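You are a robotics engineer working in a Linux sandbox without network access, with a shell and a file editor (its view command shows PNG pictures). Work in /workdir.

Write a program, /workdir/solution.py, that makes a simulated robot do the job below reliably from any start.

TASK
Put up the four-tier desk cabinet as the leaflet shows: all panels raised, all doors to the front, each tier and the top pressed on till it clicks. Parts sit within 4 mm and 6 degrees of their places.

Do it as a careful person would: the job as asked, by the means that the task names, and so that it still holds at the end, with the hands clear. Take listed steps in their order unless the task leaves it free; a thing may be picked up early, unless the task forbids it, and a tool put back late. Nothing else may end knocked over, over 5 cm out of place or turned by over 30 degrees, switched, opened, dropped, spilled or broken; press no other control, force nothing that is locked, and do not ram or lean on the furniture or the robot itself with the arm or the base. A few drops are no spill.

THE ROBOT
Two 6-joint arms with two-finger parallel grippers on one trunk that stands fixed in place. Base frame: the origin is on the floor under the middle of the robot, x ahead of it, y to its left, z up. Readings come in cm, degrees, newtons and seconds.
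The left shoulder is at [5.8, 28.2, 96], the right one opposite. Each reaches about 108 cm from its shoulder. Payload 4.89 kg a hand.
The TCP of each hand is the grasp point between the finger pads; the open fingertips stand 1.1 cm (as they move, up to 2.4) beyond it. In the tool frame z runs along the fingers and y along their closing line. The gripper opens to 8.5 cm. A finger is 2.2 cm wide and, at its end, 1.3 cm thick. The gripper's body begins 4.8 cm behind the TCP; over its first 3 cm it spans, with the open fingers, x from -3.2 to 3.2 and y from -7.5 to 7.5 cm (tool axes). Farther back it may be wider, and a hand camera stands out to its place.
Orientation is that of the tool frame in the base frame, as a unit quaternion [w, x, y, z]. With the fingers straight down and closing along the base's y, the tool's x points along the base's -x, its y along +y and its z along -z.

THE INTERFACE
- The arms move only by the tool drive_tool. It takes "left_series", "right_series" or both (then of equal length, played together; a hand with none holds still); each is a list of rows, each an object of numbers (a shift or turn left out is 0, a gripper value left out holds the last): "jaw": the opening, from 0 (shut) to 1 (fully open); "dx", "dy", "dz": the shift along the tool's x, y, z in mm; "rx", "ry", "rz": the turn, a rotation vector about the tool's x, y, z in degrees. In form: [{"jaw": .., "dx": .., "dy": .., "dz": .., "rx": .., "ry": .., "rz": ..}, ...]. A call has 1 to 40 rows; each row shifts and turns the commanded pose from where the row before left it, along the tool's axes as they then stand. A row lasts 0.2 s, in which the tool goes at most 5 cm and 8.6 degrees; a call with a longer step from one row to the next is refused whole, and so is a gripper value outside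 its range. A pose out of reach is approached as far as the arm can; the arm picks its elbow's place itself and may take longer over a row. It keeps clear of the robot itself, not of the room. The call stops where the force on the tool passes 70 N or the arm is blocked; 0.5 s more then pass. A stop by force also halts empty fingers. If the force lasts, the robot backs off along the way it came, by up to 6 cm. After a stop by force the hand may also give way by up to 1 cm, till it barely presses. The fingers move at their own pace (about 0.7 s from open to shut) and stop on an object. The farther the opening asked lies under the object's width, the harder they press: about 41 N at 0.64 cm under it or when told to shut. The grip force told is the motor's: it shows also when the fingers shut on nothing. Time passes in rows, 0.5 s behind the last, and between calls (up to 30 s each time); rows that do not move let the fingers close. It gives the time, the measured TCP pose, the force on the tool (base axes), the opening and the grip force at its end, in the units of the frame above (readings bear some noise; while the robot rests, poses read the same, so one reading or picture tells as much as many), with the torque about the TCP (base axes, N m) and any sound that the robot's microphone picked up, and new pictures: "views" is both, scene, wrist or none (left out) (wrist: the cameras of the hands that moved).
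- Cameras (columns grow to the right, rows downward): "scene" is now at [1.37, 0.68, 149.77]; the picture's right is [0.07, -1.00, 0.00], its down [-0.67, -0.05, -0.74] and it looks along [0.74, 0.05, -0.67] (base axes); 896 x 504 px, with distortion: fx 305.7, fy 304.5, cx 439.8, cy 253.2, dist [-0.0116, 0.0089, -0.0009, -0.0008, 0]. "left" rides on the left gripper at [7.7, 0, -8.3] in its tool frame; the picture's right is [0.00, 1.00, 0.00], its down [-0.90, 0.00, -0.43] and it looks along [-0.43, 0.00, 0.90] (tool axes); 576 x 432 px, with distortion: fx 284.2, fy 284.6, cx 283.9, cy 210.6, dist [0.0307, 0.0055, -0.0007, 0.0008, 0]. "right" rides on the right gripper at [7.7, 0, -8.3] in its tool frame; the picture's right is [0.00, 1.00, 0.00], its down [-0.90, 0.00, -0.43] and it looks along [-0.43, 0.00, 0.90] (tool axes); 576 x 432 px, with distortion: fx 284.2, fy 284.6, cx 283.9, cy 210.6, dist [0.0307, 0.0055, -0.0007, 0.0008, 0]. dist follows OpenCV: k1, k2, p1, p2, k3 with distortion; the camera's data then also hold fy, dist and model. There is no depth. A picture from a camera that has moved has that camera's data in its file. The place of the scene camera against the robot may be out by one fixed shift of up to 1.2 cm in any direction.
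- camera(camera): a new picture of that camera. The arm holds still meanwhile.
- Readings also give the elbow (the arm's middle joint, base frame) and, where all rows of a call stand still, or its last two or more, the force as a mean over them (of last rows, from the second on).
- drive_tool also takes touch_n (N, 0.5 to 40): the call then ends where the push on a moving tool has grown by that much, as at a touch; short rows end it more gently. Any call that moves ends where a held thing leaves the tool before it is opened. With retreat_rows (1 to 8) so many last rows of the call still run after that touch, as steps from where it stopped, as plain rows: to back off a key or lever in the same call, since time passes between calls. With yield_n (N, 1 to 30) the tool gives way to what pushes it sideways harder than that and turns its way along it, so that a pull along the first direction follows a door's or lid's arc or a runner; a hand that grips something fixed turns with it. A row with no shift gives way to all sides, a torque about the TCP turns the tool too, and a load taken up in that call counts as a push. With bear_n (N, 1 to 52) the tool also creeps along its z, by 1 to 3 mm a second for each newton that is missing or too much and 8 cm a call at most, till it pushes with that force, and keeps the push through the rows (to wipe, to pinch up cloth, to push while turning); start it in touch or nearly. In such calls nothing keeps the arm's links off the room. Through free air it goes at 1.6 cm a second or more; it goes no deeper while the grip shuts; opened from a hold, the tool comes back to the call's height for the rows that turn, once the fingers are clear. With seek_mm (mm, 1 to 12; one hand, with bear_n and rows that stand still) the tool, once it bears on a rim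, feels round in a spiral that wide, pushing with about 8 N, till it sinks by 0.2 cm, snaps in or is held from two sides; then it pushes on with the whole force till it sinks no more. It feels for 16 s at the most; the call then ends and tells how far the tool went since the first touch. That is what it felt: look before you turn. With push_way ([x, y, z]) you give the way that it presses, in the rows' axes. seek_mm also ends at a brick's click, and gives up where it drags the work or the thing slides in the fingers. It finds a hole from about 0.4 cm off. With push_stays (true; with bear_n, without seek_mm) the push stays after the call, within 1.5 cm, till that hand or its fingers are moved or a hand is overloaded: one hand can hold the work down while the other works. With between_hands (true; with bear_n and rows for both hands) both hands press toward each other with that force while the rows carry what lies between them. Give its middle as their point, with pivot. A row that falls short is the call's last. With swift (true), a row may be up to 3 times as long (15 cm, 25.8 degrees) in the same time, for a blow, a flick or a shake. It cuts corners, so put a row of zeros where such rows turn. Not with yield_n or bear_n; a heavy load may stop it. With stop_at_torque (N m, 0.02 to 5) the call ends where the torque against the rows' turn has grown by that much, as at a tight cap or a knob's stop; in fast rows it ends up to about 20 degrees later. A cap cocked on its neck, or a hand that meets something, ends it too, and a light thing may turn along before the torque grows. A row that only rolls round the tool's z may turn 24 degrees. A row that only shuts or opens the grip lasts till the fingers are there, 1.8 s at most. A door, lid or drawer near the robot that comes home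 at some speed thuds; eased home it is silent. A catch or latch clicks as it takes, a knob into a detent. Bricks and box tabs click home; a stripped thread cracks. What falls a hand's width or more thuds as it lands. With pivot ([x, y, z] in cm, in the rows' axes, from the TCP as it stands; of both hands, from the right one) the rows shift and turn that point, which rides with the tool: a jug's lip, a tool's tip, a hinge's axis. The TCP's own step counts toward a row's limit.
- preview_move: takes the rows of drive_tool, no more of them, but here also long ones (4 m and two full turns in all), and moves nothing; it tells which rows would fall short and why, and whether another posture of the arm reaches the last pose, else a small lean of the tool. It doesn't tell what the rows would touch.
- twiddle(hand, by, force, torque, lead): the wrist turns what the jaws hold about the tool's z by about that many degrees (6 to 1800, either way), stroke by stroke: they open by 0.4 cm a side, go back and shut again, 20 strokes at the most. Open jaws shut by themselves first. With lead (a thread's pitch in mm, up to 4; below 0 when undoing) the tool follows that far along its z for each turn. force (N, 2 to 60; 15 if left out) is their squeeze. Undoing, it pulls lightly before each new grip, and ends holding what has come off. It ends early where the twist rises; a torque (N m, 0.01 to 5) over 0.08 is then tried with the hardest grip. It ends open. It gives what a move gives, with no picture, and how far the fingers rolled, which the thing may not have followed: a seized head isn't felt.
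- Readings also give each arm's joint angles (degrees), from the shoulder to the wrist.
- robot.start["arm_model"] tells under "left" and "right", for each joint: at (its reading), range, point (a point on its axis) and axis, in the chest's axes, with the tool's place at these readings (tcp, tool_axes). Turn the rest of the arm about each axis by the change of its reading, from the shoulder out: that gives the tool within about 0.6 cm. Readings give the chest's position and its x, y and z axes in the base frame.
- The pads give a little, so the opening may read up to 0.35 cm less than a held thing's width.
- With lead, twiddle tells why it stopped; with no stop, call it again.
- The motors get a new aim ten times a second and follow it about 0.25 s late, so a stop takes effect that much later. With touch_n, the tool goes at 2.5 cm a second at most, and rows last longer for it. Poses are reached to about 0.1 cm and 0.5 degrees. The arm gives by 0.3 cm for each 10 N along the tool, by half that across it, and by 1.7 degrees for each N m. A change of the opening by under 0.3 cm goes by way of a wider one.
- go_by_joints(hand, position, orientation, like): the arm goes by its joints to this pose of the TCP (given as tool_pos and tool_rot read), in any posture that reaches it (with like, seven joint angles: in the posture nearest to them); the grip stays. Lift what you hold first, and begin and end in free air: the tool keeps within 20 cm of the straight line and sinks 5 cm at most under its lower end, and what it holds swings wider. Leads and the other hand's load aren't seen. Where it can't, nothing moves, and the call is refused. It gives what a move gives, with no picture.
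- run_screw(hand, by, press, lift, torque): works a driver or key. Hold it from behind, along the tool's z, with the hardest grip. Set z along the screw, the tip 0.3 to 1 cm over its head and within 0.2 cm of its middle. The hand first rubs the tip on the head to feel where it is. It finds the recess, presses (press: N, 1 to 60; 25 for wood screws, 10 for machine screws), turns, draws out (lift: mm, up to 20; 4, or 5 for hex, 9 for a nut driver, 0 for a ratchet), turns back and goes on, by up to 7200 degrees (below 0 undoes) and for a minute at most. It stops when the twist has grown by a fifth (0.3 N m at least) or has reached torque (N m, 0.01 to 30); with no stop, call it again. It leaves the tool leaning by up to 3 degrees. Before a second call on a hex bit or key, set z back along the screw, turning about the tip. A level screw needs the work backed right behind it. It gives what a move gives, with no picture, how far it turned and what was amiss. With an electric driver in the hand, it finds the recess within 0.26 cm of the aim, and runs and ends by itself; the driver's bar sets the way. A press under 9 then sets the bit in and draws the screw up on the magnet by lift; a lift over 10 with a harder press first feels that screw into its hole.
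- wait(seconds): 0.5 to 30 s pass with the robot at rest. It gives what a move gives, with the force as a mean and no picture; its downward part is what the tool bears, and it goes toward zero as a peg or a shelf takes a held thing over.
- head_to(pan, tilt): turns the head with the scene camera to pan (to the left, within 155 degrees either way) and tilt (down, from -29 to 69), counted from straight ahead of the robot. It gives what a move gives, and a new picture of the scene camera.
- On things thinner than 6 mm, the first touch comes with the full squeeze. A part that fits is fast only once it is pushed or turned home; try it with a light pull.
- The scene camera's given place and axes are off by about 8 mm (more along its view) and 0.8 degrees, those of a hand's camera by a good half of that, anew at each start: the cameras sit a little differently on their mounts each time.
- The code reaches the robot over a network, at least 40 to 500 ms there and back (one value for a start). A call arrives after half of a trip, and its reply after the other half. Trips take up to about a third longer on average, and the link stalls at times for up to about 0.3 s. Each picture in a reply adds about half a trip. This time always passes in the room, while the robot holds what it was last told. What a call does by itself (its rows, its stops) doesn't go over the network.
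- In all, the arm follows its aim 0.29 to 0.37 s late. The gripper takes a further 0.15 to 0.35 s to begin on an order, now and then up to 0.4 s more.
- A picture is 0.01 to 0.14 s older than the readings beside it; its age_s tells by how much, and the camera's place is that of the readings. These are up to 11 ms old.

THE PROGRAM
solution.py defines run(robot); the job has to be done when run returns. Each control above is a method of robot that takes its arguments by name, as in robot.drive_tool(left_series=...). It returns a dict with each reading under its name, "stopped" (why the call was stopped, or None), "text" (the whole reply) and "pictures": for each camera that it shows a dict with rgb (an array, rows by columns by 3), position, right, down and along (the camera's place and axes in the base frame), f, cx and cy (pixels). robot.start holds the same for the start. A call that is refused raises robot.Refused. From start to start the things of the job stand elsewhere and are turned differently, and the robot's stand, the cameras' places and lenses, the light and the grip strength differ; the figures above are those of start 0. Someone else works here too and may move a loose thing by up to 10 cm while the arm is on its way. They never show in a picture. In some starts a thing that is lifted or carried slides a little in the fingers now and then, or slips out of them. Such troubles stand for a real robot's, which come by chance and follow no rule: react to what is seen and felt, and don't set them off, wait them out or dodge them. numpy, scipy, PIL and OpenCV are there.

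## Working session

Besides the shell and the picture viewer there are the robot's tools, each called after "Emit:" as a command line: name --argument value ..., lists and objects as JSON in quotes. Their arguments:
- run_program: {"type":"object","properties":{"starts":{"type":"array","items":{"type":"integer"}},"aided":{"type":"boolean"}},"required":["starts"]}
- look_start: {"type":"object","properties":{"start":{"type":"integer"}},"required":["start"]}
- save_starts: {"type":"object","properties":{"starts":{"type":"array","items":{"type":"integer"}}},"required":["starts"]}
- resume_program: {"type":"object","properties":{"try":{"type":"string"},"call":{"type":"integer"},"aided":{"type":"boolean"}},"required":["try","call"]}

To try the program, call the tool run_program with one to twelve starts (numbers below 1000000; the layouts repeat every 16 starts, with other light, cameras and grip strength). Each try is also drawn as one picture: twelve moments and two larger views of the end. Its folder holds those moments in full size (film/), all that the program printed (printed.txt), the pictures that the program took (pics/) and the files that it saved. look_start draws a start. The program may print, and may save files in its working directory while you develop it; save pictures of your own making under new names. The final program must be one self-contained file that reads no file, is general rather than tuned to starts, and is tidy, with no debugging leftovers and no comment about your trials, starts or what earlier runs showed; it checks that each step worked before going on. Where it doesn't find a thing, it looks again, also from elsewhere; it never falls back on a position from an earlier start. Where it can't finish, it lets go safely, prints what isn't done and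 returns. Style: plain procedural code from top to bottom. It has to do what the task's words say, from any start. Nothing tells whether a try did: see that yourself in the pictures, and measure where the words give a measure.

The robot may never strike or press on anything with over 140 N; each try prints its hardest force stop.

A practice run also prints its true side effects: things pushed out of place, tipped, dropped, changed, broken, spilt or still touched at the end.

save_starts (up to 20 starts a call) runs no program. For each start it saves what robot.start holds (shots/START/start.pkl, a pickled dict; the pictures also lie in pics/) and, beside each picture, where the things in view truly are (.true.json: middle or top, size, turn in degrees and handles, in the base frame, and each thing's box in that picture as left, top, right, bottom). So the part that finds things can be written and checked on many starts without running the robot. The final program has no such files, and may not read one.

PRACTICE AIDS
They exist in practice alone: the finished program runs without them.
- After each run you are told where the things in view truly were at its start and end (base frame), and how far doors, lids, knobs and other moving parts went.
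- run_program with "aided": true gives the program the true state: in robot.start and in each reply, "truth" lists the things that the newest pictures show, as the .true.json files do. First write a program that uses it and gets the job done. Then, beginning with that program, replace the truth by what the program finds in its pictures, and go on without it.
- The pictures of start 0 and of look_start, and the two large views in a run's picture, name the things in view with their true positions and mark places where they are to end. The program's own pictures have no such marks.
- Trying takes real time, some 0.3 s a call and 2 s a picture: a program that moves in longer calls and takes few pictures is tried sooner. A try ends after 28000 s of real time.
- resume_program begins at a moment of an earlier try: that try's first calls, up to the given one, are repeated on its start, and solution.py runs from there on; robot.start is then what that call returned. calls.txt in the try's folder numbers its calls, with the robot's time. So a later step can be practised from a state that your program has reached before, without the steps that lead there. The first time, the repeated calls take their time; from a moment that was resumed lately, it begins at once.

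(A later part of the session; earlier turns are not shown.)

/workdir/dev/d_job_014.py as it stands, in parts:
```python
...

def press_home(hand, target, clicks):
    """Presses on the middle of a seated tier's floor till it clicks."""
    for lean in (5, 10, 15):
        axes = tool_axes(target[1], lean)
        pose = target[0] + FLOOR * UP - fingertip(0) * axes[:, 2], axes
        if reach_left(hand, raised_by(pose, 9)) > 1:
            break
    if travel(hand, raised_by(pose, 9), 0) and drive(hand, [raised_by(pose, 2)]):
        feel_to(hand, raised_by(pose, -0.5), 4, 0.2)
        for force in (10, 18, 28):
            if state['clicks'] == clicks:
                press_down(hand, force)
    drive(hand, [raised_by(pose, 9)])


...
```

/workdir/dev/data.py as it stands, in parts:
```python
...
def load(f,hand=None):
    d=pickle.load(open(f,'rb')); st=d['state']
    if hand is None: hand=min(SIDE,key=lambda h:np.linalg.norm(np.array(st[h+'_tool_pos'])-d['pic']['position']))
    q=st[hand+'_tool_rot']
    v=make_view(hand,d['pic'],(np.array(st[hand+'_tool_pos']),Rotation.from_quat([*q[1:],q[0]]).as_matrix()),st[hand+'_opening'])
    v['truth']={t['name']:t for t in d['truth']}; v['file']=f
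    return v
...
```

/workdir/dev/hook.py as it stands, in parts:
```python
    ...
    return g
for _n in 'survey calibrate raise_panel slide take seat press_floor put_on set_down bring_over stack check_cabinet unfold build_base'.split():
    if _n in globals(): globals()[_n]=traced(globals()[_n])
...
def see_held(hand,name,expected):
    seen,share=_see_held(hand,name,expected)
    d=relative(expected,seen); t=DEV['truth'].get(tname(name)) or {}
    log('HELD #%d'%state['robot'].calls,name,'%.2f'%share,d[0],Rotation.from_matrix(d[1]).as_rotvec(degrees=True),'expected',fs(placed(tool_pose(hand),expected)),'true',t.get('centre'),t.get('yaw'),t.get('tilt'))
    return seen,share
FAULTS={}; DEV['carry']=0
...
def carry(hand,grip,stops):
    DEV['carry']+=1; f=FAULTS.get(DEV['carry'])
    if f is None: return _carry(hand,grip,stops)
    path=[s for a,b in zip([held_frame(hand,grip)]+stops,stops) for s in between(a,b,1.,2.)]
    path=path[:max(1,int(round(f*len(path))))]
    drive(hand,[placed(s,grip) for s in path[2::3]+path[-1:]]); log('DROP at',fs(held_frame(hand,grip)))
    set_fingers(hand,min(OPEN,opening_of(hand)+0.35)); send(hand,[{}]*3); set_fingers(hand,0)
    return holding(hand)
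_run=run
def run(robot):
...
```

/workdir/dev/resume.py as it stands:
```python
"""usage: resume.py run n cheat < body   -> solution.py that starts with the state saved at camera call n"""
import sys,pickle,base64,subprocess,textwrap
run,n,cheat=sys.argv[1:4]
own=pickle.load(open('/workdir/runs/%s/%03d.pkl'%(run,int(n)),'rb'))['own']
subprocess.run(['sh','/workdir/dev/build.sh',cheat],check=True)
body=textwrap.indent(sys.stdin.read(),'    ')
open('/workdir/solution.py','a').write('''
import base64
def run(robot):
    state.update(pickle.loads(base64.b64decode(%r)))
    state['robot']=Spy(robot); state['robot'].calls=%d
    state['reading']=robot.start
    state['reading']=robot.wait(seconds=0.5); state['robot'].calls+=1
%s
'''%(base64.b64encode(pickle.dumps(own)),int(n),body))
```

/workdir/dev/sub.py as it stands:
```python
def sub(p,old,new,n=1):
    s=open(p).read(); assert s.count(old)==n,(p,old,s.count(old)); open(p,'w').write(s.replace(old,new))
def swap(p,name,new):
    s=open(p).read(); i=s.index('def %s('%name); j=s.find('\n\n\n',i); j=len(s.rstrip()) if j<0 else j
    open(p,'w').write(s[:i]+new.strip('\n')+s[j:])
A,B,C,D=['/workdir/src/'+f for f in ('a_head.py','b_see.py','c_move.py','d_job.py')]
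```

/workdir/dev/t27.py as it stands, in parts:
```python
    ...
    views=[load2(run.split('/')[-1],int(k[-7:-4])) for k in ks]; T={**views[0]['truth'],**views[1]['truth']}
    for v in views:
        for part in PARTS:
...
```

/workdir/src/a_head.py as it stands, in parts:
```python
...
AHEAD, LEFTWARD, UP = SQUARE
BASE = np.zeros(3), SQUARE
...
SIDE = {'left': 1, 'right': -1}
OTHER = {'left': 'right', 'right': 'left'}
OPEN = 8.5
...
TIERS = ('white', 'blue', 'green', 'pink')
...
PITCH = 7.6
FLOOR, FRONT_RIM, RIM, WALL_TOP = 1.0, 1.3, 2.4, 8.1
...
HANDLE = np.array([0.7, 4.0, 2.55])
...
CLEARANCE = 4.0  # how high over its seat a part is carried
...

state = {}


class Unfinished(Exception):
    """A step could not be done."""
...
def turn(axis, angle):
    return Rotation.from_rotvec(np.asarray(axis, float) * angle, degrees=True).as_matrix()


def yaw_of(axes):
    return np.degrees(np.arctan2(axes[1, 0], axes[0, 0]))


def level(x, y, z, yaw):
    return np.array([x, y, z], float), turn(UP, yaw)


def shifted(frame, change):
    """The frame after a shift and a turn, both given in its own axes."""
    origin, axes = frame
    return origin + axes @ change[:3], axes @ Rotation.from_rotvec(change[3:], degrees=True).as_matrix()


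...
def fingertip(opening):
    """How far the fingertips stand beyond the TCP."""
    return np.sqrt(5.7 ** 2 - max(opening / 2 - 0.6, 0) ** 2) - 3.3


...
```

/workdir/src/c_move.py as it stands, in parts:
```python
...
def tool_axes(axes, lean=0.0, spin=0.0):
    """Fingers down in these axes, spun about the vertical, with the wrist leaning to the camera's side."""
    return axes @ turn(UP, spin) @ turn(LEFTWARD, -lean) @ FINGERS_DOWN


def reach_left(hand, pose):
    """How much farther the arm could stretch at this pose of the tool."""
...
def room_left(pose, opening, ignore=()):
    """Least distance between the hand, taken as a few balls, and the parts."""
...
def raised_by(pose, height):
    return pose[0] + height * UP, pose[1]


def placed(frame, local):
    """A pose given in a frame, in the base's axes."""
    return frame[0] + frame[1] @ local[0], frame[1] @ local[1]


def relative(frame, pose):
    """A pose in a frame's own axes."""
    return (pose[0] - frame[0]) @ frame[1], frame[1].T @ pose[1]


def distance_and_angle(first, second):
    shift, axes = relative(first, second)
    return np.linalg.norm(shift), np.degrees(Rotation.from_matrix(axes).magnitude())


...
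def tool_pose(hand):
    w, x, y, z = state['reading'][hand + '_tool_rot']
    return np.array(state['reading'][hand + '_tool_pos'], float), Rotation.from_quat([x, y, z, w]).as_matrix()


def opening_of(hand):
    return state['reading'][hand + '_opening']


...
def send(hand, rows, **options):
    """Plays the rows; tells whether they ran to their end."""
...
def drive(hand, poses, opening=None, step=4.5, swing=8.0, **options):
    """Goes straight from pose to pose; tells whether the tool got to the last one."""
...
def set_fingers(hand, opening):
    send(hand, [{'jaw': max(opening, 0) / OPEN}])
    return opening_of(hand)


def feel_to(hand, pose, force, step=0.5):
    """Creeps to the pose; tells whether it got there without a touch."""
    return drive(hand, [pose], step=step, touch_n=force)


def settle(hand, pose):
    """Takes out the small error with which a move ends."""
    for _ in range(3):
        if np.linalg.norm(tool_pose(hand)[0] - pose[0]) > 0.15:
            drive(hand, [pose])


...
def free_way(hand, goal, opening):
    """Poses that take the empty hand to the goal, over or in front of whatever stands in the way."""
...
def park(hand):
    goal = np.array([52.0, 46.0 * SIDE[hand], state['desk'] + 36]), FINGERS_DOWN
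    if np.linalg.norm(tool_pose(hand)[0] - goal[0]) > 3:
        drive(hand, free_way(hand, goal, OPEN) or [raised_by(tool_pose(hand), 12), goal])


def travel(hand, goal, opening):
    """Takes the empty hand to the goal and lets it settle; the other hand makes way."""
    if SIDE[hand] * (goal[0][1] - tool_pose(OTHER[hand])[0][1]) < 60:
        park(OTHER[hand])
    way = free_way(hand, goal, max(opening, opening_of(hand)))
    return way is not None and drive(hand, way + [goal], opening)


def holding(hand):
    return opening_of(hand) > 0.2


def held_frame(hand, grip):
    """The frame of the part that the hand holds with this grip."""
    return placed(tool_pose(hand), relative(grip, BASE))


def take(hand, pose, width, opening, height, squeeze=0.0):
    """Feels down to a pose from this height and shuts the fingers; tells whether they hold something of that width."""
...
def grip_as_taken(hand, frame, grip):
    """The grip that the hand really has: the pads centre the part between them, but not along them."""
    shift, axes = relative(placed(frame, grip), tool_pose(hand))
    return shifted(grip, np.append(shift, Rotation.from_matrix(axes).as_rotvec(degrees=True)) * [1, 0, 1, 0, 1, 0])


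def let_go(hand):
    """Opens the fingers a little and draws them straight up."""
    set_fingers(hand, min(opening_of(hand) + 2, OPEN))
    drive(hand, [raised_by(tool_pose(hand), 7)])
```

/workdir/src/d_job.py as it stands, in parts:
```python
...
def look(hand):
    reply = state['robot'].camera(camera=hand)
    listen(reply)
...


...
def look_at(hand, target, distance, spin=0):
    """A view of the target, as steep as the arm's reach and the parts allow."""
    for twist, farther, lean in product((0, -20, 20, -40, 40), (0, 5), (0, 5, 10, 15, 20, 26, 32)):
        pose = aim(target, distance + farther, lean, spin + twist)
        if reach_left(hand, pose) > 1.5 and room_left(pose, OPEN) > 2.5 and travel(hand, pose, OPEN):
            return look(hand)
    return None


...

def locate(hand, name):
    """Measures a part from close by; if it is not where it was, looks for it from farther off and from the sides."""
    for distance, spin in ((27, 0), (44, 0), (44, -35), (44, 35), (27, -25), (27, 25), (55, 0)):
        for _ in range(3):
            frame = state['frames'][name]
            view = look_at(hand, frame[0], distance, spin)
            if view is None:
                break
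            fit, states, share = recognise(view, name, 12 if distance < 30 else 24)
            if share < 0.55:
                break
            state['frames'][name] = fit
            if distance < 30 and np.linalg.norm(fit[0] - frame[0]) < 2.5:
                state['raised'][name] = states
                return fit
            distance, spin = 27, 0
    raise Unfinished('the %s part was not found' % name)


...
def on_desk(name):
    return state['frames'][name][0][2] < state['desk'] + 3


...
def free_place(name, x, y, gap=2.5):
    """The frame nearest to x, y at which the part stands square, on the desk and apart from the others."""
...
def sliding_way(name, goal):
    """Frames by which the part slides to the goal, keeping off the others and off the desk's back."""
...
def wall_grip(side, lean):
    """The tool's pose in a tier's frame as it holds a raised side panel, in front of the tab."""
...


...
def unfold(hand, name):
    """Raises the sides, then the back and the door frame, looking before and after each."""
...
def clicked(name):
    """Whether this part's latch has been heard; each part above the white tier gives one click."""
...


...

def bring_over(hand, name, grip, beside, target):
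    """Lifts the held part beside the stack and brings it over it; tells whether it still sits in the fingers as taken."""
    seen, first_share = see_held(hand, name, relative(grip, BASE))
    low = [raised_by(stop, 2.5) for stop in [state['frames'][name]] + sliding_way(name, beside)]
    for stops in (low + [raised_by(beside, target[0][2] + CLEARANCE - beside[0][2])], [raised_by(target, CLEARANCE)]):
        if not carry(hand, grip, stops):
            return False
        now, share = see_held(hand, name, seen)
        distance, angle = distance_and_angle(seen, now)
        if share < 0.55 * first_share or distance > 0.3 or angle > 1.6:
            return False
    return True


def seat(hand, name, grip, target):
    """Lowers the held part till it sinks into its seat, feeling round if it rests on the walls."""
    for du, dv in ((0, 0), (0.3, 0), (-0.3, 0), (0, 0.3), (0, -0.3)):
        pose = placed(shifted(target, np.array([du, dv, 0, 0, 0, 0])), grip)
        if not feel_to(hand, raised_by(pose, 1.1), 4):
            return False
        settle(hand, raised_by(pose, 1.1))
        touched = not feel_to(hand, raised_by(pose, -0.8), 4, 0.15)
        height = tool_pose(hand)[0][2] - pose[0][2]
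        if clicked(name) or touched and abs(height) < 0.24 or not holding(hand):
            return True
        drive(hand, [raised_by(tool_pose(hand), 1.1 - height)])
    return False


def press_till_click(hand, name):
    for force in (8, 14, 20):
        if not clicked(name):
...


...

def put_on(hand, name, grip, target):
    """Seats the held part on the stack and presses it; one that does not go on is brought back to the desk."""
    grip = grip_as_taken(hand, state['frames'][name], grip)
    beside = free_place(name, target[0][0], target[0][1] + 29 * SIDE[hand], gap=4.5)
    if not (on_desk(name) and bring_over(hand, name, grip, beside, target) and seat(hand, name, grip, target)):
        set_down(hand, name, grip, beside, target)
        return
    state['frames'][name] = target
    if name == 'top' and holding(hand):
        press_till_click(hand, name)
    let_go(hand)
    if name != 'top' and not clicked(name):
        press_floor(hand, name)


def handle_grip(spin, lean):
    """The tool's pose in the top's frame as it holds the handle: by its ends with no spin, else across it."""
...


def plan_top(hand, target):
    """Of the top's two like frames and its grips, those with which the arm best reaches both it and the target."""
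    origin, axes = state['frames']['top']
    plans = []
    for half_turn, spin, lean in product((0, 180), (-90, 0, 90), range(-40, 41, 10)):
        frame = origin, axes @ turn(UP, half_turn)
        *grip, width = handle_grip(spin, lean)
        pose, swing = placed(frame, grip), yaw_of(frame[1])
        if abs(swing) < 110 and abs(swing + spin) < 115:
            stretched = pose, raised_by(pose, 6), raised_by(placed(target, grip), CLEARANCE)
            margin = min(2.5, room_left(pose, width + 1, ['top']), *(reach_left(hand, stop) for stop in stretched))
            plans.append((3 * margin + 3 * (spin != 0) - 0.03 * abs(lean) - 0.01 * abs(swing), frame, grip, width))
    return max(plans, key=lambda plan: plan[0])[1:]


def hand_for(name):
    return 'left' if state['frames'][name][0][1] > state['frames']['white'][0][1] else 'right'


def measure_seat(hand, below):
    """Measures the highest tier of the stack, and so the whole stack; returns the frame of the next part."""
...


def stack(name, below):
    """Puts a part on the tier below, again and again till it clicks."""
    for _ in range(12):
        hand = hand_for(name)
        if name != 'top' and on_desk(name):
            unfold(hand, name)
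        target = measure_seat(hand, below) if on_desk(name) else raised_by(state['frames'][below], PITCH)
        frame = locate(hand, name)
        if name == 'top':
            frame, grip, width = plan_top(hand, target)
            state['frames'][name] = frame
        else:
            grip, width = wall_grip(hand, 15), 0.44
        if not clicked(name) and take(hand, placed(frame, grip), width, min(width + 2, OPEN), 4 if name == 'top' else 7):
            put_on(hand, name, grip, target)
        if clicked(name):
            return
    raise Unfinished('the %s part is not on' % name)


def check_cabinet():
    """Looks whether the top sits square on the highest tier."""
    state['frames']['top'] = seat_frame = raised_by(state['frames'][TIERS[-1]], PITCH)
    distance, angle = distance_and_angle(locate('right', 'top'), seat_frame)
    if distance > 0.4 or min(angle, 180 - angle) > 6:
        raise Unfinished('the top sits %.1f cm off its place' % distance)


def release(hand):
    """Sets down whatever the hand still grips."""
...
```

```bash
cd /workdir && python - <<'E'
exec(open('/workdir/dev/sub.py').read())
sub(A,"state = {}\n","""# Distances and spins of the camera from which a part is looked for.
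FAR_VIEWS = (44, 0), (44, -35), (44, 35), (55, 0)
ALL_VIEWS = (27, 0), *FAR_VIEWS, (27, -25), (27, 25)

state = {}
""")
swap(C,'travel','''
def travel(hand, goal, opening):
    """Takes the empty hand to the goal, or up and away if it is stopped; the other hand makes way."""
    if SIDE[hand] * (goal[0][1] - tool_pose(OTHER[hand])[0][1]) < 60:
        park(OTHER[hand])
    way = free_way(hand, goal, max(opening, opening_of(hand)))
    arrived = way is not None and drive(hand, way + [goal], opening)
    if way is not None and not arrived:
        drive(hand, [raised_by(tool_pose(hand), 6)])
    return arrived
''')
sub(D,'''room_left(pose, OPEN) > 2.5 and travel(hand, pose, OPEN):
            return look(hand)
''','''room_left(pose, OPEN) > 2.5 and free_way(hand, pose, OPEN):
            return look(hand) if travel(hand, pose, OPEN) else None
''')
sub(D,'def locate(hand, name):','def locate(hand, name, views=ALL_VIEWS):')
sub(D,'''in ((27, 0), (44, 0), (44, -35), (44, 35), (27, -25), (27, 25), (55, 0)):''','in views:')
swap(D,'bring_over','''
def bring_over(hand, name, grip, beside, target):
    """Lifts the held part beside the stack and brings it over it; stops if it no longer sits in the fingers as taken."""
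    seen, first_share = see_held(hand, name, relative(grip, BASE))
    low = [raised_by(stop, 2.5) for stop in [state['frames'][name]] + sliding_way(name, beside)]
    for stops in (low + [raised_by(beside, target[0][2] + CLEARANCE - beside[0][2])], [raised_by(target, CLEARANCE)]):
        if not carry(hand, grip, stops):
            return False
        now, share = see_held(hand, name, seen)
        distance, angle = distance_and_angle(seen, now)
        if share < 0.55 * first_share or distance > 0.3 or angle > 1.6:
            return False
    return True


def take_back(hand, grip, beside):
    """Lifts the held part off the stack and brings it over the desk."""
    above = raised_by(held_frame(hand, grip), CLEARANCE)
    carry(hand, grip, [above, raised_by(beside, above[0][2] - beside[0][2])])
''')
swap(D,'seat','''
def seat(hand, name, grip, target):
    """Lowers the held part till it sinks into its seat, feeling round if it rests on the walls."""
    for du, dv in ((0, 0), (0.3, 0), (-0.3, 0), (0, 0.3), (0, -0.3)):
        pose = placed(shifted(target, np.array([du, dv, 0, 0, 0, 0])), grip)
        if not feel_to(hand, raised_by(pose, 1.1), 4):
            break
        settle(hand, raised_by(pose, 1.1))
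        touched = not feel_to(hand, raised_by(pose, -0.8), 4, 0.15)
        height = tool_pose(hand)[0][2] - pose[0][2]
        if clicked(name) or touched and height < 0.24:
            return True
        if not holding(hand):
            break
        drive(hand, [raised_by(tool_pose(hand), 1.1 - height)])
    return False
''')
swap(D,'press_floor','''
def press_home(hand, name):
    """Presses on the middle of a seated part, with shut fingers, till it clicks."""
    origin, axes = state['frames'][name]
    middle = origin + (HANDLE[2] if name == 'top' else FLOOR) * UP
    for lean in (5, 10, 15):
        tool = tool_axes(axes, lean)
        pose = middle - fingertip(0) * tool[:, 2], tool
        if reach_left(hand, raised_by(pose, 9)) > 1:
            break
    if travel(hand, raised_by(pose, 9), 0):
        if feel_to(hand, raised_by(pose, 1), 4) and not feel_to(hand, raised_by(pose, -0.6), 4, 0.2):
            press_till_click(hand, name)
        drive(hand, [raised_by(pose, 9)])
''')
swap(D,'set_down','''
def set_down(hand, name, grip, target):
    """Lowers the part straight onto the stack or the desk and lets go; it may have fallen, so it is sought from afar."""
    origin, axes = held_frame(hand, grip)
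    over_stack = np.linalg.norm((origin - target[0])[:2]) < 9
    place = level(*origin[:2], target[0][2] if over_stack else state['desk'], yaw_of(axes))
    if holding(hand) and (origin[2] < place[0][2] + 6 or carry(hand, grip, [raised_by(place, 5.5)])):
        feel_to(hand, placed(raised_by(place, -1), grip), 4, 0.3)
    state['frames'][name] = place
    let_go(hand)
    locate(hand, name, FAR_VIEWS)
''')
swap(D,'put_on','''
def put_on(hand, name, grip, target):
    """Seats the held part on the stack. One that slides in the fingers is set down; one that does not fit is taken back."""
    grip = grip_as_taken(hand, state['frames'][name], grip)
    beside = free_place(name, target[0][0], target[0][1] + 29 * SIDE[hand], gap=4.5)
    if not on_desk(name):
        take_back(hand, grip, beside)
    elif bring_over(hand, name, grip, beside, target):
        if seat(hand, name, grip, target):
            state['frames'][name] = target
            if name == 'top':
                press_till_click(hand, name)
            let_go(hand)
            return
    set_down(hand, name, grip, target)
''')
swap(D,'plan_top','''
def plan_top(hand, target, rank):
    """Of the top's two like frames and its grips, those with which the arm best reaches both it and the target."""
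    origin, axes = state['frames']['top']
    plans = []
    for half_turn, spin, lean in product((0, 180), (-90, 0, 90), range(-40, 41, 10)):
        frame = origin, axes @ turn(UP, half_turn)
        *grip, width = handle_grip(spin, lean)
        pose, swing = placed(frame, grip), yaw_of(frame[1])
        if abs(swing) < 110 and abs(swing + spin) < 115:
            stretched = pose, raised_by(pose, 6), raised_by(placed(target, grip), CLEARANCE)
            margin = min(2.5, room_left(pose, width + 1, ['top']), *(reach_left(hand, stop) for stop in stretched))
            plans.append((3 * margin + 3 * (spin != 0) - 0.03 * abs(lean) - 0.01 * abs(swing), frame, grip, width))
    return sorted(plans, key=lambda plan: -plan[0])[rank][1:]
''')
swap(D,'hand_for','''
def off_seat(name, target):
    """How far the part is from the target, and how far it is turned; the top may lie either way round."""
    distance, angle = distance_and_angle(state['frames'][name], target)
    return distance, min(angle, 180 - angle) if name == 'top' else angle
''')
swap(D,'stack','''
def stack(name, below):
    """Puts a part on the tier below and presses it, again and again till it clicks."""
    misses = 0
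    for _ in range(14):
        if on_desk(name):
            hand = 'left' if state['frames'][name][0][1] > state['frames'][below][0][1] else 'right'
            if name != 'top':
                unfold(hand, name)
            target = measure_seat(hand, below)
        frame = locate(hand, name)
        if name == 'top':
            frame, grip, width = plan_top(hand, target, misses % 4)
            state['frames'][name] = frame
        else:
            grip, width = wall_grip(hand, 15), 0.44
        if take(hand, placed(frame, grip), width, min(width + 2, OPEN), 4 if name == 'top' else 7):
            put_on(hand, name, grip, target)
        else:
            misses += 1
        distance, angle = off_seat(name, target)
        if not clicked(name) and distance < 0.5 and angle < 4:
            press_home(hand, name)
        if clicked(name):
            return
    raise Unfinished('the %s part is not on' % name)
''')
swap(D,'check_cabinet','''
def check_cabinet():
    """Looks whether the top sits square on the highest tier."""
    target = raised_by(state['frames'][TIERS[-1]], PITCH)
    locate('right', 'top')
    distance, angle = off_seat('top', target)
    if distance > 0.4 or angle > 6:
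        raise Unfinished('the top seems to sit %.1f cm and %.0f degrees off its place' % (distance, angle))
''')
sub('/workdir/dev/hook.py',"press_floor put_on","press_home take_back put_on")
sub('/workdir/dev/summ.py',"press_floor","press_home")
sub('/workdir/dev/hook.py',"set_fingers(hand,min(OPEN,opening_of(hand)+0.35)); send(hand,[{}]*3); set_fingers(hand,0)","set_fingers(hand,min(OPEN,opening_of(hand)+0.35)); send(hand,[{}]*3)\n    if DEV.get('up'): drive(hand,[raised_by(tool_pose(hand),1.)])\n    set_fingers(hand,0)")
E
python dev/resume.py 018_start11 330 False <<'E'
FAULTS.update({2:1.0})
try:
    stack('pink','green')
    FAULTS.clear(); FAULTS[DEV['carry']+2]=0.9
    stack('top','pink'); check_cabinet(); print('up')
except Unfinished as e: print(e)
E
```

```text
(no output)
```

Emit:
resume_program --try "018_start11" --call 330 --aided true

```text
start 11: the program ran to its end; ended at 892 s after 114 calls; force stops 0; side effects: none; picture: runs/021_start11/film.png
truly, at the start (base frame, cm): white desk tier middle [78.5, -5.9, 75.2], turned -95.0 degrees; blue desk tier middle [72.2, 18.5, 75.2], turned -82.0 degrees; green desk tier middle [73.0, -29.8, 75.2], turned -85.0 degrees; pink desk tier middle [92.0, 19.3, 75.2], turned -91.0 degrees; desk cabinet top middle [91.4, -29.7, 75.3], turned -89.0 degrees; blue desk tier left door middle [68.0, 22.0, 75.3], turned to -0.0 degrees (shut 0.0, open 95.0); blue desk tier door frame middle [68.2, 17.9, 75.2], turned to -0.0 degrees (shut 0.0, open 90.0); blue desk tier left side panel middle [71.4, 24.7, 75.8], turned to -0.0 degrees (shut 0.0, open 90.0); blue desk tier right door middle [69.1, 14.0, 75.3], turned to -0.0 degrees (shut 0.0, open 95.0); blue desk tier right side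 panel middle [73.1, 12.3, 75.8], turned to -0.0 degrees (shut 0.0, open 90.0); blue desk tier back panel middle [76.0, 19.0, 75.2], turned to -0.0 degrees (shut 0.0, open 90.0); green desk tier left door middle [69.0, -26.1, 75.3], turned to -0.0 degrees (shut 0.0, open 95.0); green desk tier door frame middle [68.9, -30.1, 75.2], turned to -0.0 degrees (shut 0.0, open 90.0); green desk tier left side panel middle [72.5, -23.5, 75.8], turned to -0.0 degrees (shut 0.0, open 90.0); green desk tier right door middle [69.7, -34.1, 75.3], turned to -0.0 degrees (shut 0.0, open 95.0); green desk tier right side panel middle [73.5, -36.0, 75.8], turned to -0.0 degrees (shut 0.0, open 90.0)
truly, at the end (base frame, cm): white desk tier middle [76.4, -6.0, 75.2], turned -90.0 degrees; blue desk tier middle [76.4, -6.0, 82.8], turned -90.0 degrees; green desk tier middle [76.4, -6.0, 90.4], turned -89.0 degrees; pink desk tier middle [76.4, -6.0, 98.0], turned -89.0 degrees; desk cabinet top middle [76.4, -6.0, 105.7], turned -89.0 degrees; pink desk tier door frame middle [69.1, -6.0, 101.1], turned to 90.0 degrees (shut 0.0, open 90.0); pink desk tier left door middle [69.0, -2.0, 101.5], turned to 0.0 degrees (shut 0.0, open 95.0); pink desk tier right door middle [69.1, -10.1, 101.5], turned to 0.0 degrees (shut 0.0, open 95.0); pink desk tier left side panel middle [76.3, 3.5, 101.7], turned to 90.0 degrees (shut 0.0, open 90.0); pink desk tier right side panel middle [76.4, -15.4, 101.7], turned to 90.0 degrees (shut 0.0, open 90.0); pink desk tier back panel middle [83.6, -5.9, 101.4], turned to 90.0 degrees (shut 0.0, open 90.0); green desk tier left door middle [69.0, -2.1, 93.9], turned to 0.0 degrees (shut 0.0, open 95.0); green desk tier right door middle [69.1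, -10.1, 93.9], turned to 0.0 degrees (shut 0.0, open 95.0); green desk tier door frame middle [69.1, -6.1, 93.5], turned to 90.0 degrees (shut 0.0, open 90.0); green desk tier left side panel middle [76.2, 3.5, 94.1], turned to 90.0 degrees (shut 0.0, open 90.0); green desk tier right side panel middle [76.5, -15.4, 94.1], turned to 90.0 degrees (shut 0.0, open 90.0)
truly, parts that move: blue desk tier left door turns from 0 (shut) to 95 (open) degrees: -0 at the start, -0 to -0 on the way, 0 at the end; blue desk tier door frame turns from 0 (shut) to 90 (open) degrees: -0 at the start, -0 to 90 on the way, 90 at the end; blue desk tier left side panel turns from 0 (shut) to 90 (open) degrees: -0 at the start, -0 to -0 on the way, -0 at the end; blue desk tier right door turns from 0 (shut) to 95 (open) degrees: -0 at the start, -0 to -0 on the way, 0 at the end; blue desk tier right side panel turns from 0 (shut) to 90 (open) degrees: -0 at the start, -0 to 90 on the way, 90 at the end; blue desk tier back panel turns from 0 (shut) to 90 (open) degrees: -0 at the start, -0 to 90 on the way, 90 at the end; green desk tier left door turns from 0 (shut) to 95 (open) degrees: -0 at the start, -0 to -0 on the way, 0 at the end; green desk tier door frame turns from 0 (shut) to 90 (open) degrees: -0 at the start, -0 to 90 on the way, 90 at the end
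up
```

```bash
cd /workdir && r=$(ls -d runs/* | tail -1); echo $r; grep -v "   #" $r/log.txt | cut -c1-130 | tail -n +9 | head -70; grep "heard" $r/log.txt | sed 's/\[.*op//' | cut -c1-120
```

```text
runs/021_start11
697 bring_over left pink [ -3.58   9.45   6.37 180.  ] [76.7  22.72 74.    0.  ] [76.47 -6.06 96.8   1.06]
697 HELD #341 pink 0.73 [ 0.07 -0.05 -0.01] [0.19 0.1  0.2 ] expected [71.2  29.16 74.02 -0.01] true [71.1, 29.2, 75.2] -90.0 0
700 HELD #343 pink 0.75 [0.03 0.02 0.01] [ 0.08 -0.17  0.1 ] expected [ 76.74  22.77 100.87   0.22] true [76.6, 22.9, 102.1] -90.0
703 DROP at [ 76.57  -6.1  101.07   0.97]
708 HELD #348 pink 0.29 [ 0.26 -0.02 -0.02] [ 0.13  0.15 -0.3 ] expected [ 76.57  -6.12 100.96   0.98] true [76.4, -6.0, 98.1] -90
708  -> bring_over False
708 set_down left pink [ -3.58   9.45   6.37 180.  ] [76.47 -6.06 96.8   1.06]
714 SEE #353 pink [76.55 -6.07 96.8   0.61] 0.80 UUUU err [ 0.15 -0.07 -0.1   0.11] [90, 90, 90, 90, 0, 0]
716 SEE #355 pink [76.57 -6.07 96.8   0.61] 0.62 UUUU err [ 0.17 -0.07 -0.1   0.11] [90, 90, 90, 90, 0, 0]
716 press_home left pink
727 stack top pink
734 SEE #362 pink [76.36 -6.03 96.8   0.65] 0.70 UUUU err [-0.   -0.07 -0.    0.15] [90, 90, 90, 90, 0, 0]
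739 SEE #364 top [ 91.33 -29.72  74.     1.62] 0.98  err [-0.07 -0.02  0.    0.62] [-1, -1, -1, -1, -1, -1]
739 take right [ 91.33 -29.72  77.55  91.62] 1.4 3.4 4
748  -> take True
748 put_on right top [ 0.    0.    3.55 90.  ] [ 76.36  -6.03 104.4    0.65]
748 bring_over right top [-0.    0.03  3.63 90.  ] [ 76.2  -35.28  74.     0.  ] [ 76.36  -6.03 104.4    0.65]
748 HELD #368 top 0.70 [-0.01  0.12 -0.03] [-0.19  0.1  -0.32] expected [ 91.35 -29.72  74.     1.94] true [91.3, -29.7, 75.4] -88
751  -> bring_over False
751 set_down right top [-0.    0.03  3.63 90.  ] [ 76.36  -6.03 104.4    0.65]
757 SEE #373 top [ 85.07 -32.11  74.     1.22] 0.99  err [-0.03 -0.01  0.    0.22] [-1, -1, -1, -1, -1, -1]
760 SEE #375 top [ 85.04 -32.08  74.     1.28] 0.98  err [-0.06  0.02  0.    0.28] [-1, -1, -1, -1, -1, -1]
764 SEE #377 pink [76.38 -5.99 96.8   0.69] 0.73 UUUU err [ 0.01 -0.02 -0.    0.19] [90, 90, 90, 90, 0, 0]
770 SEE #379 top [ 85.04 -32.07  74.     1.19] 0.98  err [-0.06  0.03  0.    0.19] [-1, -1, -1, -1, -1, -1]
770 take right [ 85.04 -32.07  77.55  91.19] 1.4 3.4 4
777  -> take True
777 put_on right top [ 0.    0.    3.55 90.  ] [ 76.38  -5.99 104.4    0.69]
777 bring_over right top [-0.    0.03  3.49 90.  ] [ 76.2  -34.78  74.     0.  ] [ 76.38  -5.99 104.4    0.69]
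777 HELD #383 top 0.69 [-0.02  0.09 -0.03] [-0.17  0.25  0.05] expected [ 85.09 -32.07  74.     1.14] true [85.1, -32.0, 75.4] -89
781 DROP at [ 76.18 -34.84 103.5    0.16]
785  -> bring_over False
785 set_down right top [-0.    0.03  3.49 90.  ] [ 76.38  -5.99 104.4    0.69]
791 SEE #391 top [ 76.21 -34.83  74.     0.2 ] 0.99  err [ 0.01 -0.13  0.    0.2 ] [-1, -1, -1, -1, -1, -1]
793 SEE #393 top [ 76.16 -34.79  74.     0.25] 1.00  err [-0.04 -0.09  0.    0.25] [-1, -1, -1, -1, -1, -1]
797 SEE #395 pink [76.38 -6.03 96.8   0.65] 0.74 UUUU err [ 0.01 -0.06 -0.    0.15] [90, 90, 90, 90, 0, 0]
803 SEE #397 top [ 76.18 -34.8   74.     0.16] 1.00  err [-0.02 -0.1   0.    0.16] [-1, -1, -1, -1, -1, -1]
803 take right [ 76.18 -34.8   77.55  90.16] 1.4 3.4 4
810  -> take True
810 put_on right top [ 0.    0.    3.55 90.  ] [ 76.38  -6.03 104.4    0.65]
810 bring_over right top [ 0.   -0.03  3.54 90.  ] [ 76.2  -34.78  74.     0.  ] [ 76.38  -6.03 104.4    0.65]
810 HELD #401 top 0.68 [ 0.    0.   -0.03] [-0.17 -0.    0.2 ] expected [ 76.2 -34.8  74.   -0. ] true [76.2, -34.7, 75.4] -90.0 0
814 HELD #403 top 0.69 [-0.01 -0.04 -0.54] [-0.24  0.03 -0.17] expected [ 76.09 -34.77 108.44   0.2 ] true [76.1, -34.7, 109.3] -9
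814  -> bring_over False
814 set_down right top [ 0.   -0.03  3.54 90.  ] [ 76.38  -6.03 104.4    0.65]
827 SEE #409 top [ 75.95 -34.73  74.     0.16] 0.99  err [-0.05 -0.03  0.    0.16] [-1, -1, -1, -1, -1, -1]
829 SEE #411 top [ 75.94 -34.69  74.     0.15] 0.97  err [-0.06  0.01  0.    0.15] [-1, -1, -1, -1, -1, -1]
833 SEE #413 pink [76.36 -6.02 96.8   0.7 ] 0.75 UUUU err [-0.   -0.05 -0.    0.2 ] [90, 90, 90, 90, 0, 0]
839 SEE #415 top [ 75.94 -34.7   74.     0.06] 1.00  err [-0.06  0.    0.    0.06] [-1, -1, -1, -1, -1, -1]
839 take right [ 75.94 -34.7   77.55  90.06] 1.4 3.4 4
846  -> take True
846 put_on right top [ 0.    0.    3.55 90.  ] [ 76.36  -6.02 104.4    0.7 ]
846 bring_over right top [ 0.   -0.07  3.62 90.  ] [ 76.2  -34.78  74.     0.  ] [ 76.36  -6.02 104.4    0.7 ]
846 HELD #419 top 0.70 [-0.01  0.12 -0.03] [-0.2   0.27  0.17] expected [ 75.95 -34.7   74.    -0.16] true [75.9, -34.7, 75.4] -90
849  -> bring_over False
849 set_down right top [ 0.   -0.07  3.62 90.  ] [ 76.36  -6.02 104.4    0.7 ]
855 SEE #424 top [ 76.41 -34.79  74.     1.38] 0.99  err [-0.09 -0.09  0.    0.38] [-1, -1, -1, -1, -1, -1]
857 SEE #426 top [ 76.41 -34.78  74.     1.39] 0.99  err [-0.09 -0.08  0.    0.39] [-1, -1, -1, -1, -1, -1]
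861 SEE #428 pink [76.37 -6.03 96.8   0.65] 0.76 UUUU err [ 0.   -0.06 -0.    0.15] [90, 90, 90, 90, 0, 0]
867 SEE #430 top [ 76.4  -34.79  74.     1.37] 1.00  err [-0.1  -0.09  0.    0.37] [-1, -1, -1, -1, -1, -1]
867 take right [ 76.4  -34.79  77.55  91.37] 1.4 3.4 4
874  -> take True
874 put_on right top [ 0.    0.    3.55 90.  ] [ 76.37  -6.03 104.4    0.65]
874 bring_over right top [ 0.   -0.04  3.59 90.  ] [ 76.2  -34.78  74.     0.  ] [ 76.37  -6.03 104.4    0.65]
874 HELD #434 top 0.69 [-0.02  0.04 -0.03] [-0.15  0.12 -0.14] expected [ 76.38 -34.79  74.     1.46] true [76.4, -34.8, 75.4] -89
878 HELD #436 top 0.71 [0.03 0.14 0.03] [-0.06 -0.    0.06] expected [ 76.13 -34.74 108.32  -0.22] true [76.2, -34.7, 109.7] -90.0
881 HELD #438 top 0.63 [ 0.04 -0.05 -0.01] [0.08 0.   0.14] expected [ 76.48  -6.1  108.3    0.67] true [76.5, -6.0, 109.7] -89.0 
881  -> bring_over True
881 seat right top [ 0.   -0.04  3.59 90.  ] [ 76.37  -6.03 104.4    0.65]
886  -> seat True
888 check_cabinet
724    #358 l 8 {'touch_n': 4} ped in row 7 (left hand): the force on the tool changed by as much as was asked; the comm
781    #385 r 1   1.73 heard: thud
883    #440 r 13 {'touch_n': 4} ped in row 10 (right hand): the force on the tool changed by as much as was asked; the c
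```

```bash
cd /workdir && awk '($1>=739 && $1<=753) || ($1>=808 && $1<=815) || ($1>=843 && $1<=851) || ($1>=872 && $1<=879)' runs/021_start11/log.txt | grep "   #" | cut -c1-200; echo; awk '$1>=722 && $1<=737' runs/018_start11/log.txt | grep "   #" | cut -c1-200; python - <<'E'
import pickle
for r,k in (('021_start11',368),('021_start11',401),('021_start11',403),('021_start11',419),('021_start11',434),('021_start11',436),('018_start11',355),('018_start6',357),('016_start7',370),('017_start7',373),('018_start10',399),('018_start13',399)):
    d=pickle.load(open('/workdir/runs/%s/%03d.pkl'%(r,k),'rb')); s=d['state']; print(r,k,s['right_opening'],s['right_finger_force'],s['right_tool_pos'])
E
```

```text
739    #365 r 19  [ 91.33 -29.65  81.55] F [0.7, -0.7, -0.3] op 3.44
744    #366 r 9 {'touch_n': 6} [ 91.35 -29.69  77.64] F [-1.1, 0.1, -0.4] op 3.44
747    #367 r 1  [ 91.34 -29.69  77.63] F [0.2, -0.8, 0.3] op 1.41
748    #369 r 17  [ 76.29 -35.26  81.5 ] F [0.3, -0.5, -0.7] op 0.0 stopped in row 10 (right hand): the held thing left the tool; the commanded pose is now the measured one
751    #370 r 1  [ 76.33 -35.25  81.5 ] F [-0.6, 0.0, -0.6] op 1.98
753    #371 r 2  [ 76.36 -35.27  88.5 ] F [-0.1, 0.2, -0.5] op 1.98
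809    #400 r 1  [ 76.21 -34.83  77.54] F [-0.2, -0.1, 1.5] op 1.38
810    #402 r 13  [ 76.08 -34.8  112.01] F [-0.6, -0.1, -0.7] op 1.38
814    #404 r 9  [ 76.21 -34.87  82.99] F [-0.9, 0.1, -1.7] op 1.38
843    #417 r 8 {'touch_n': 6} [ 75.95 -34.77  77.61] F [-0.6, 0.5, 0.5] op 3.36
845    #418 r 1  [ 75.94 -34.77  77.62] F [-0.3, -0.3, -0.1] op 1.43
846    #420 r 13  [ 76.36 -34.93  97.25] F [1.3, -0.7, -2.4] op 0.03 stopped in row 11 (right hand): the held thing left the tool; the commanded pose is now the measured one
849    #421 r 1  [ 76.25 -34.84  97.33] F [-0.2, -0.7, 0.6] op 1.98
851    #422 r 2  [ 76.2  -34.86 104.3 ] F [0.6, 0.8, 0.6] op 1.98
873    #433 r 1  [ 76.38 -34.83  77.59] F [-0.6, -0.6, 2.5] op 1.4
874    #435 r 13  [ 76.17 -34.83 111.94] F [-0.6, -0.4, -0.9] op 1.4
878    #437 r 9  [ 76.49  -6.15 111.92] F [-0.2, 0.2, -0.3] op 1.4

725    #353 r 9 {'touch_n': 6} [ 91.37 -29.71  77.54] F [-0.7, 0.1, -0.6] op 3.35
727    #354 r 1  [ 91.37 -29.71  77.54] F [0.5, 0.6, 0.5] op 1.4
729    #356 r 17  [ 76.09 -34.88 111.86] F [0.2, -0.2, -1.1] op 1.4
733    #358 r 9  [ 76.33  -5.92 112.12] F [-0.6, 0.2, -0.2] op 1.4
736    #360 r 7 {'touch_n': 4} [ 76.4   -6.02 109.07] F [0.4, 0.0, -0.5] op 1.4
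021_start11 368 1.41 29.2 [91.34, -29.69, 77.63]
021_start11 401 1.38 28.7 [76.21, -34.83, 77.54]
021_start11 403 1.38 28.5 [76.08, -34.8, 112.01]
021_start11 419 1.43 28.9 [75.94, -34.77, 77.62]
021_start11 434 1.4 28.5 [76.38, -34.83, 77.59]
021_start11 436 1.4 30.0 [76.17, -34.83, 111.94]
018_start11 355 1.4 29.1 [91.37, -29.71, 77.54]
018_start6 357 1.41 33.3 [92.19, -22.39, 77.61]
016_start7 370 1.41 42.6 [92.5, -32.49, 77.48]
017_start7 373 1.41 42.2 [92.21, -32.79, 77.37]
018_start10 399 1.39 38.9 [91.2, -23.51, 77.72]
018_start13 399 1.42 29.6 [92.09, -25.66, 77.73]
```

```bash
cd /workdir && python - <<'E'
exec(open('/workdir/dev/sub.py').read())
sub(D,'''            let_go(hand)
            return
    set_down(''','''            let_go(hand)
            return
        take_back(hand, grip, beside)
    set_down(''')
sub(D,'''    carry(hand, grip, [above, raised_by(beside, above[0][2] - beside[0][2])])''','''    if holding(hand):
        carry(hand, grip, [above, raised_by(beside, above[0][2] - beside[0][2])])''')
E
grep "SEE" runs/018_start6/log.txt | awk '/pink.*UUUU/' | cut -c1-70 | head -3
n=$(grep "SEE" runs/018_start6/log.txt | awk '/pink.*UUUU/{print substr($3,2); exit}'); echo $n
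python dev/resume.py 018_start6 $n False <<'E'
FAULTS.update({2:0.88}); DEV['up']=1
try:
    stack('pink','green')
    FAULTS.clear(); FAULTS[DEV['carry']+2]=0.8
    stack('top','pink'); check_cabinet(); print('up')
except Unfinished as e: print(e)
E
```

```text
790 SEE #327 pink [71.23 35.8  74.    0.56] 0.87 UUUU err [ 0.13  0.  
800 SEE #331 pink [71.24 35.81 74.    0.57] 0.87 UUUU err [ 0.14  0.01
847 SEE #351 pink [73.68  1.29 96.8   0.03] 0.76 UUUU err [ 0.08  0.05
327
```

```bash
cd /workdir; ls; wc -l src/*.py solution.py; ls runs | tail -30
```

```text
__pycache__
dev
pics
runs
shots
solution.py
src
start0
   101 src/a_head.py
   316 src/b_see.py
   192 src/c_move.py
   534 src/d_job.py
  1234 solution.py
  2377 total
010_start0
011_start0
012_start0
013_start1
013_start12
013_start2
013_start4
013_start7
013_start9
014_start1
015_start1
016_start0
016_start12
016_start2
016_start4
016_start7
016_start9
017_start3
017_start7
018_start10
018_start11
018_start13
018_start14
018_start15
018_start5
018_start6
018_start8
019_start13
020_start11
021_start11
```

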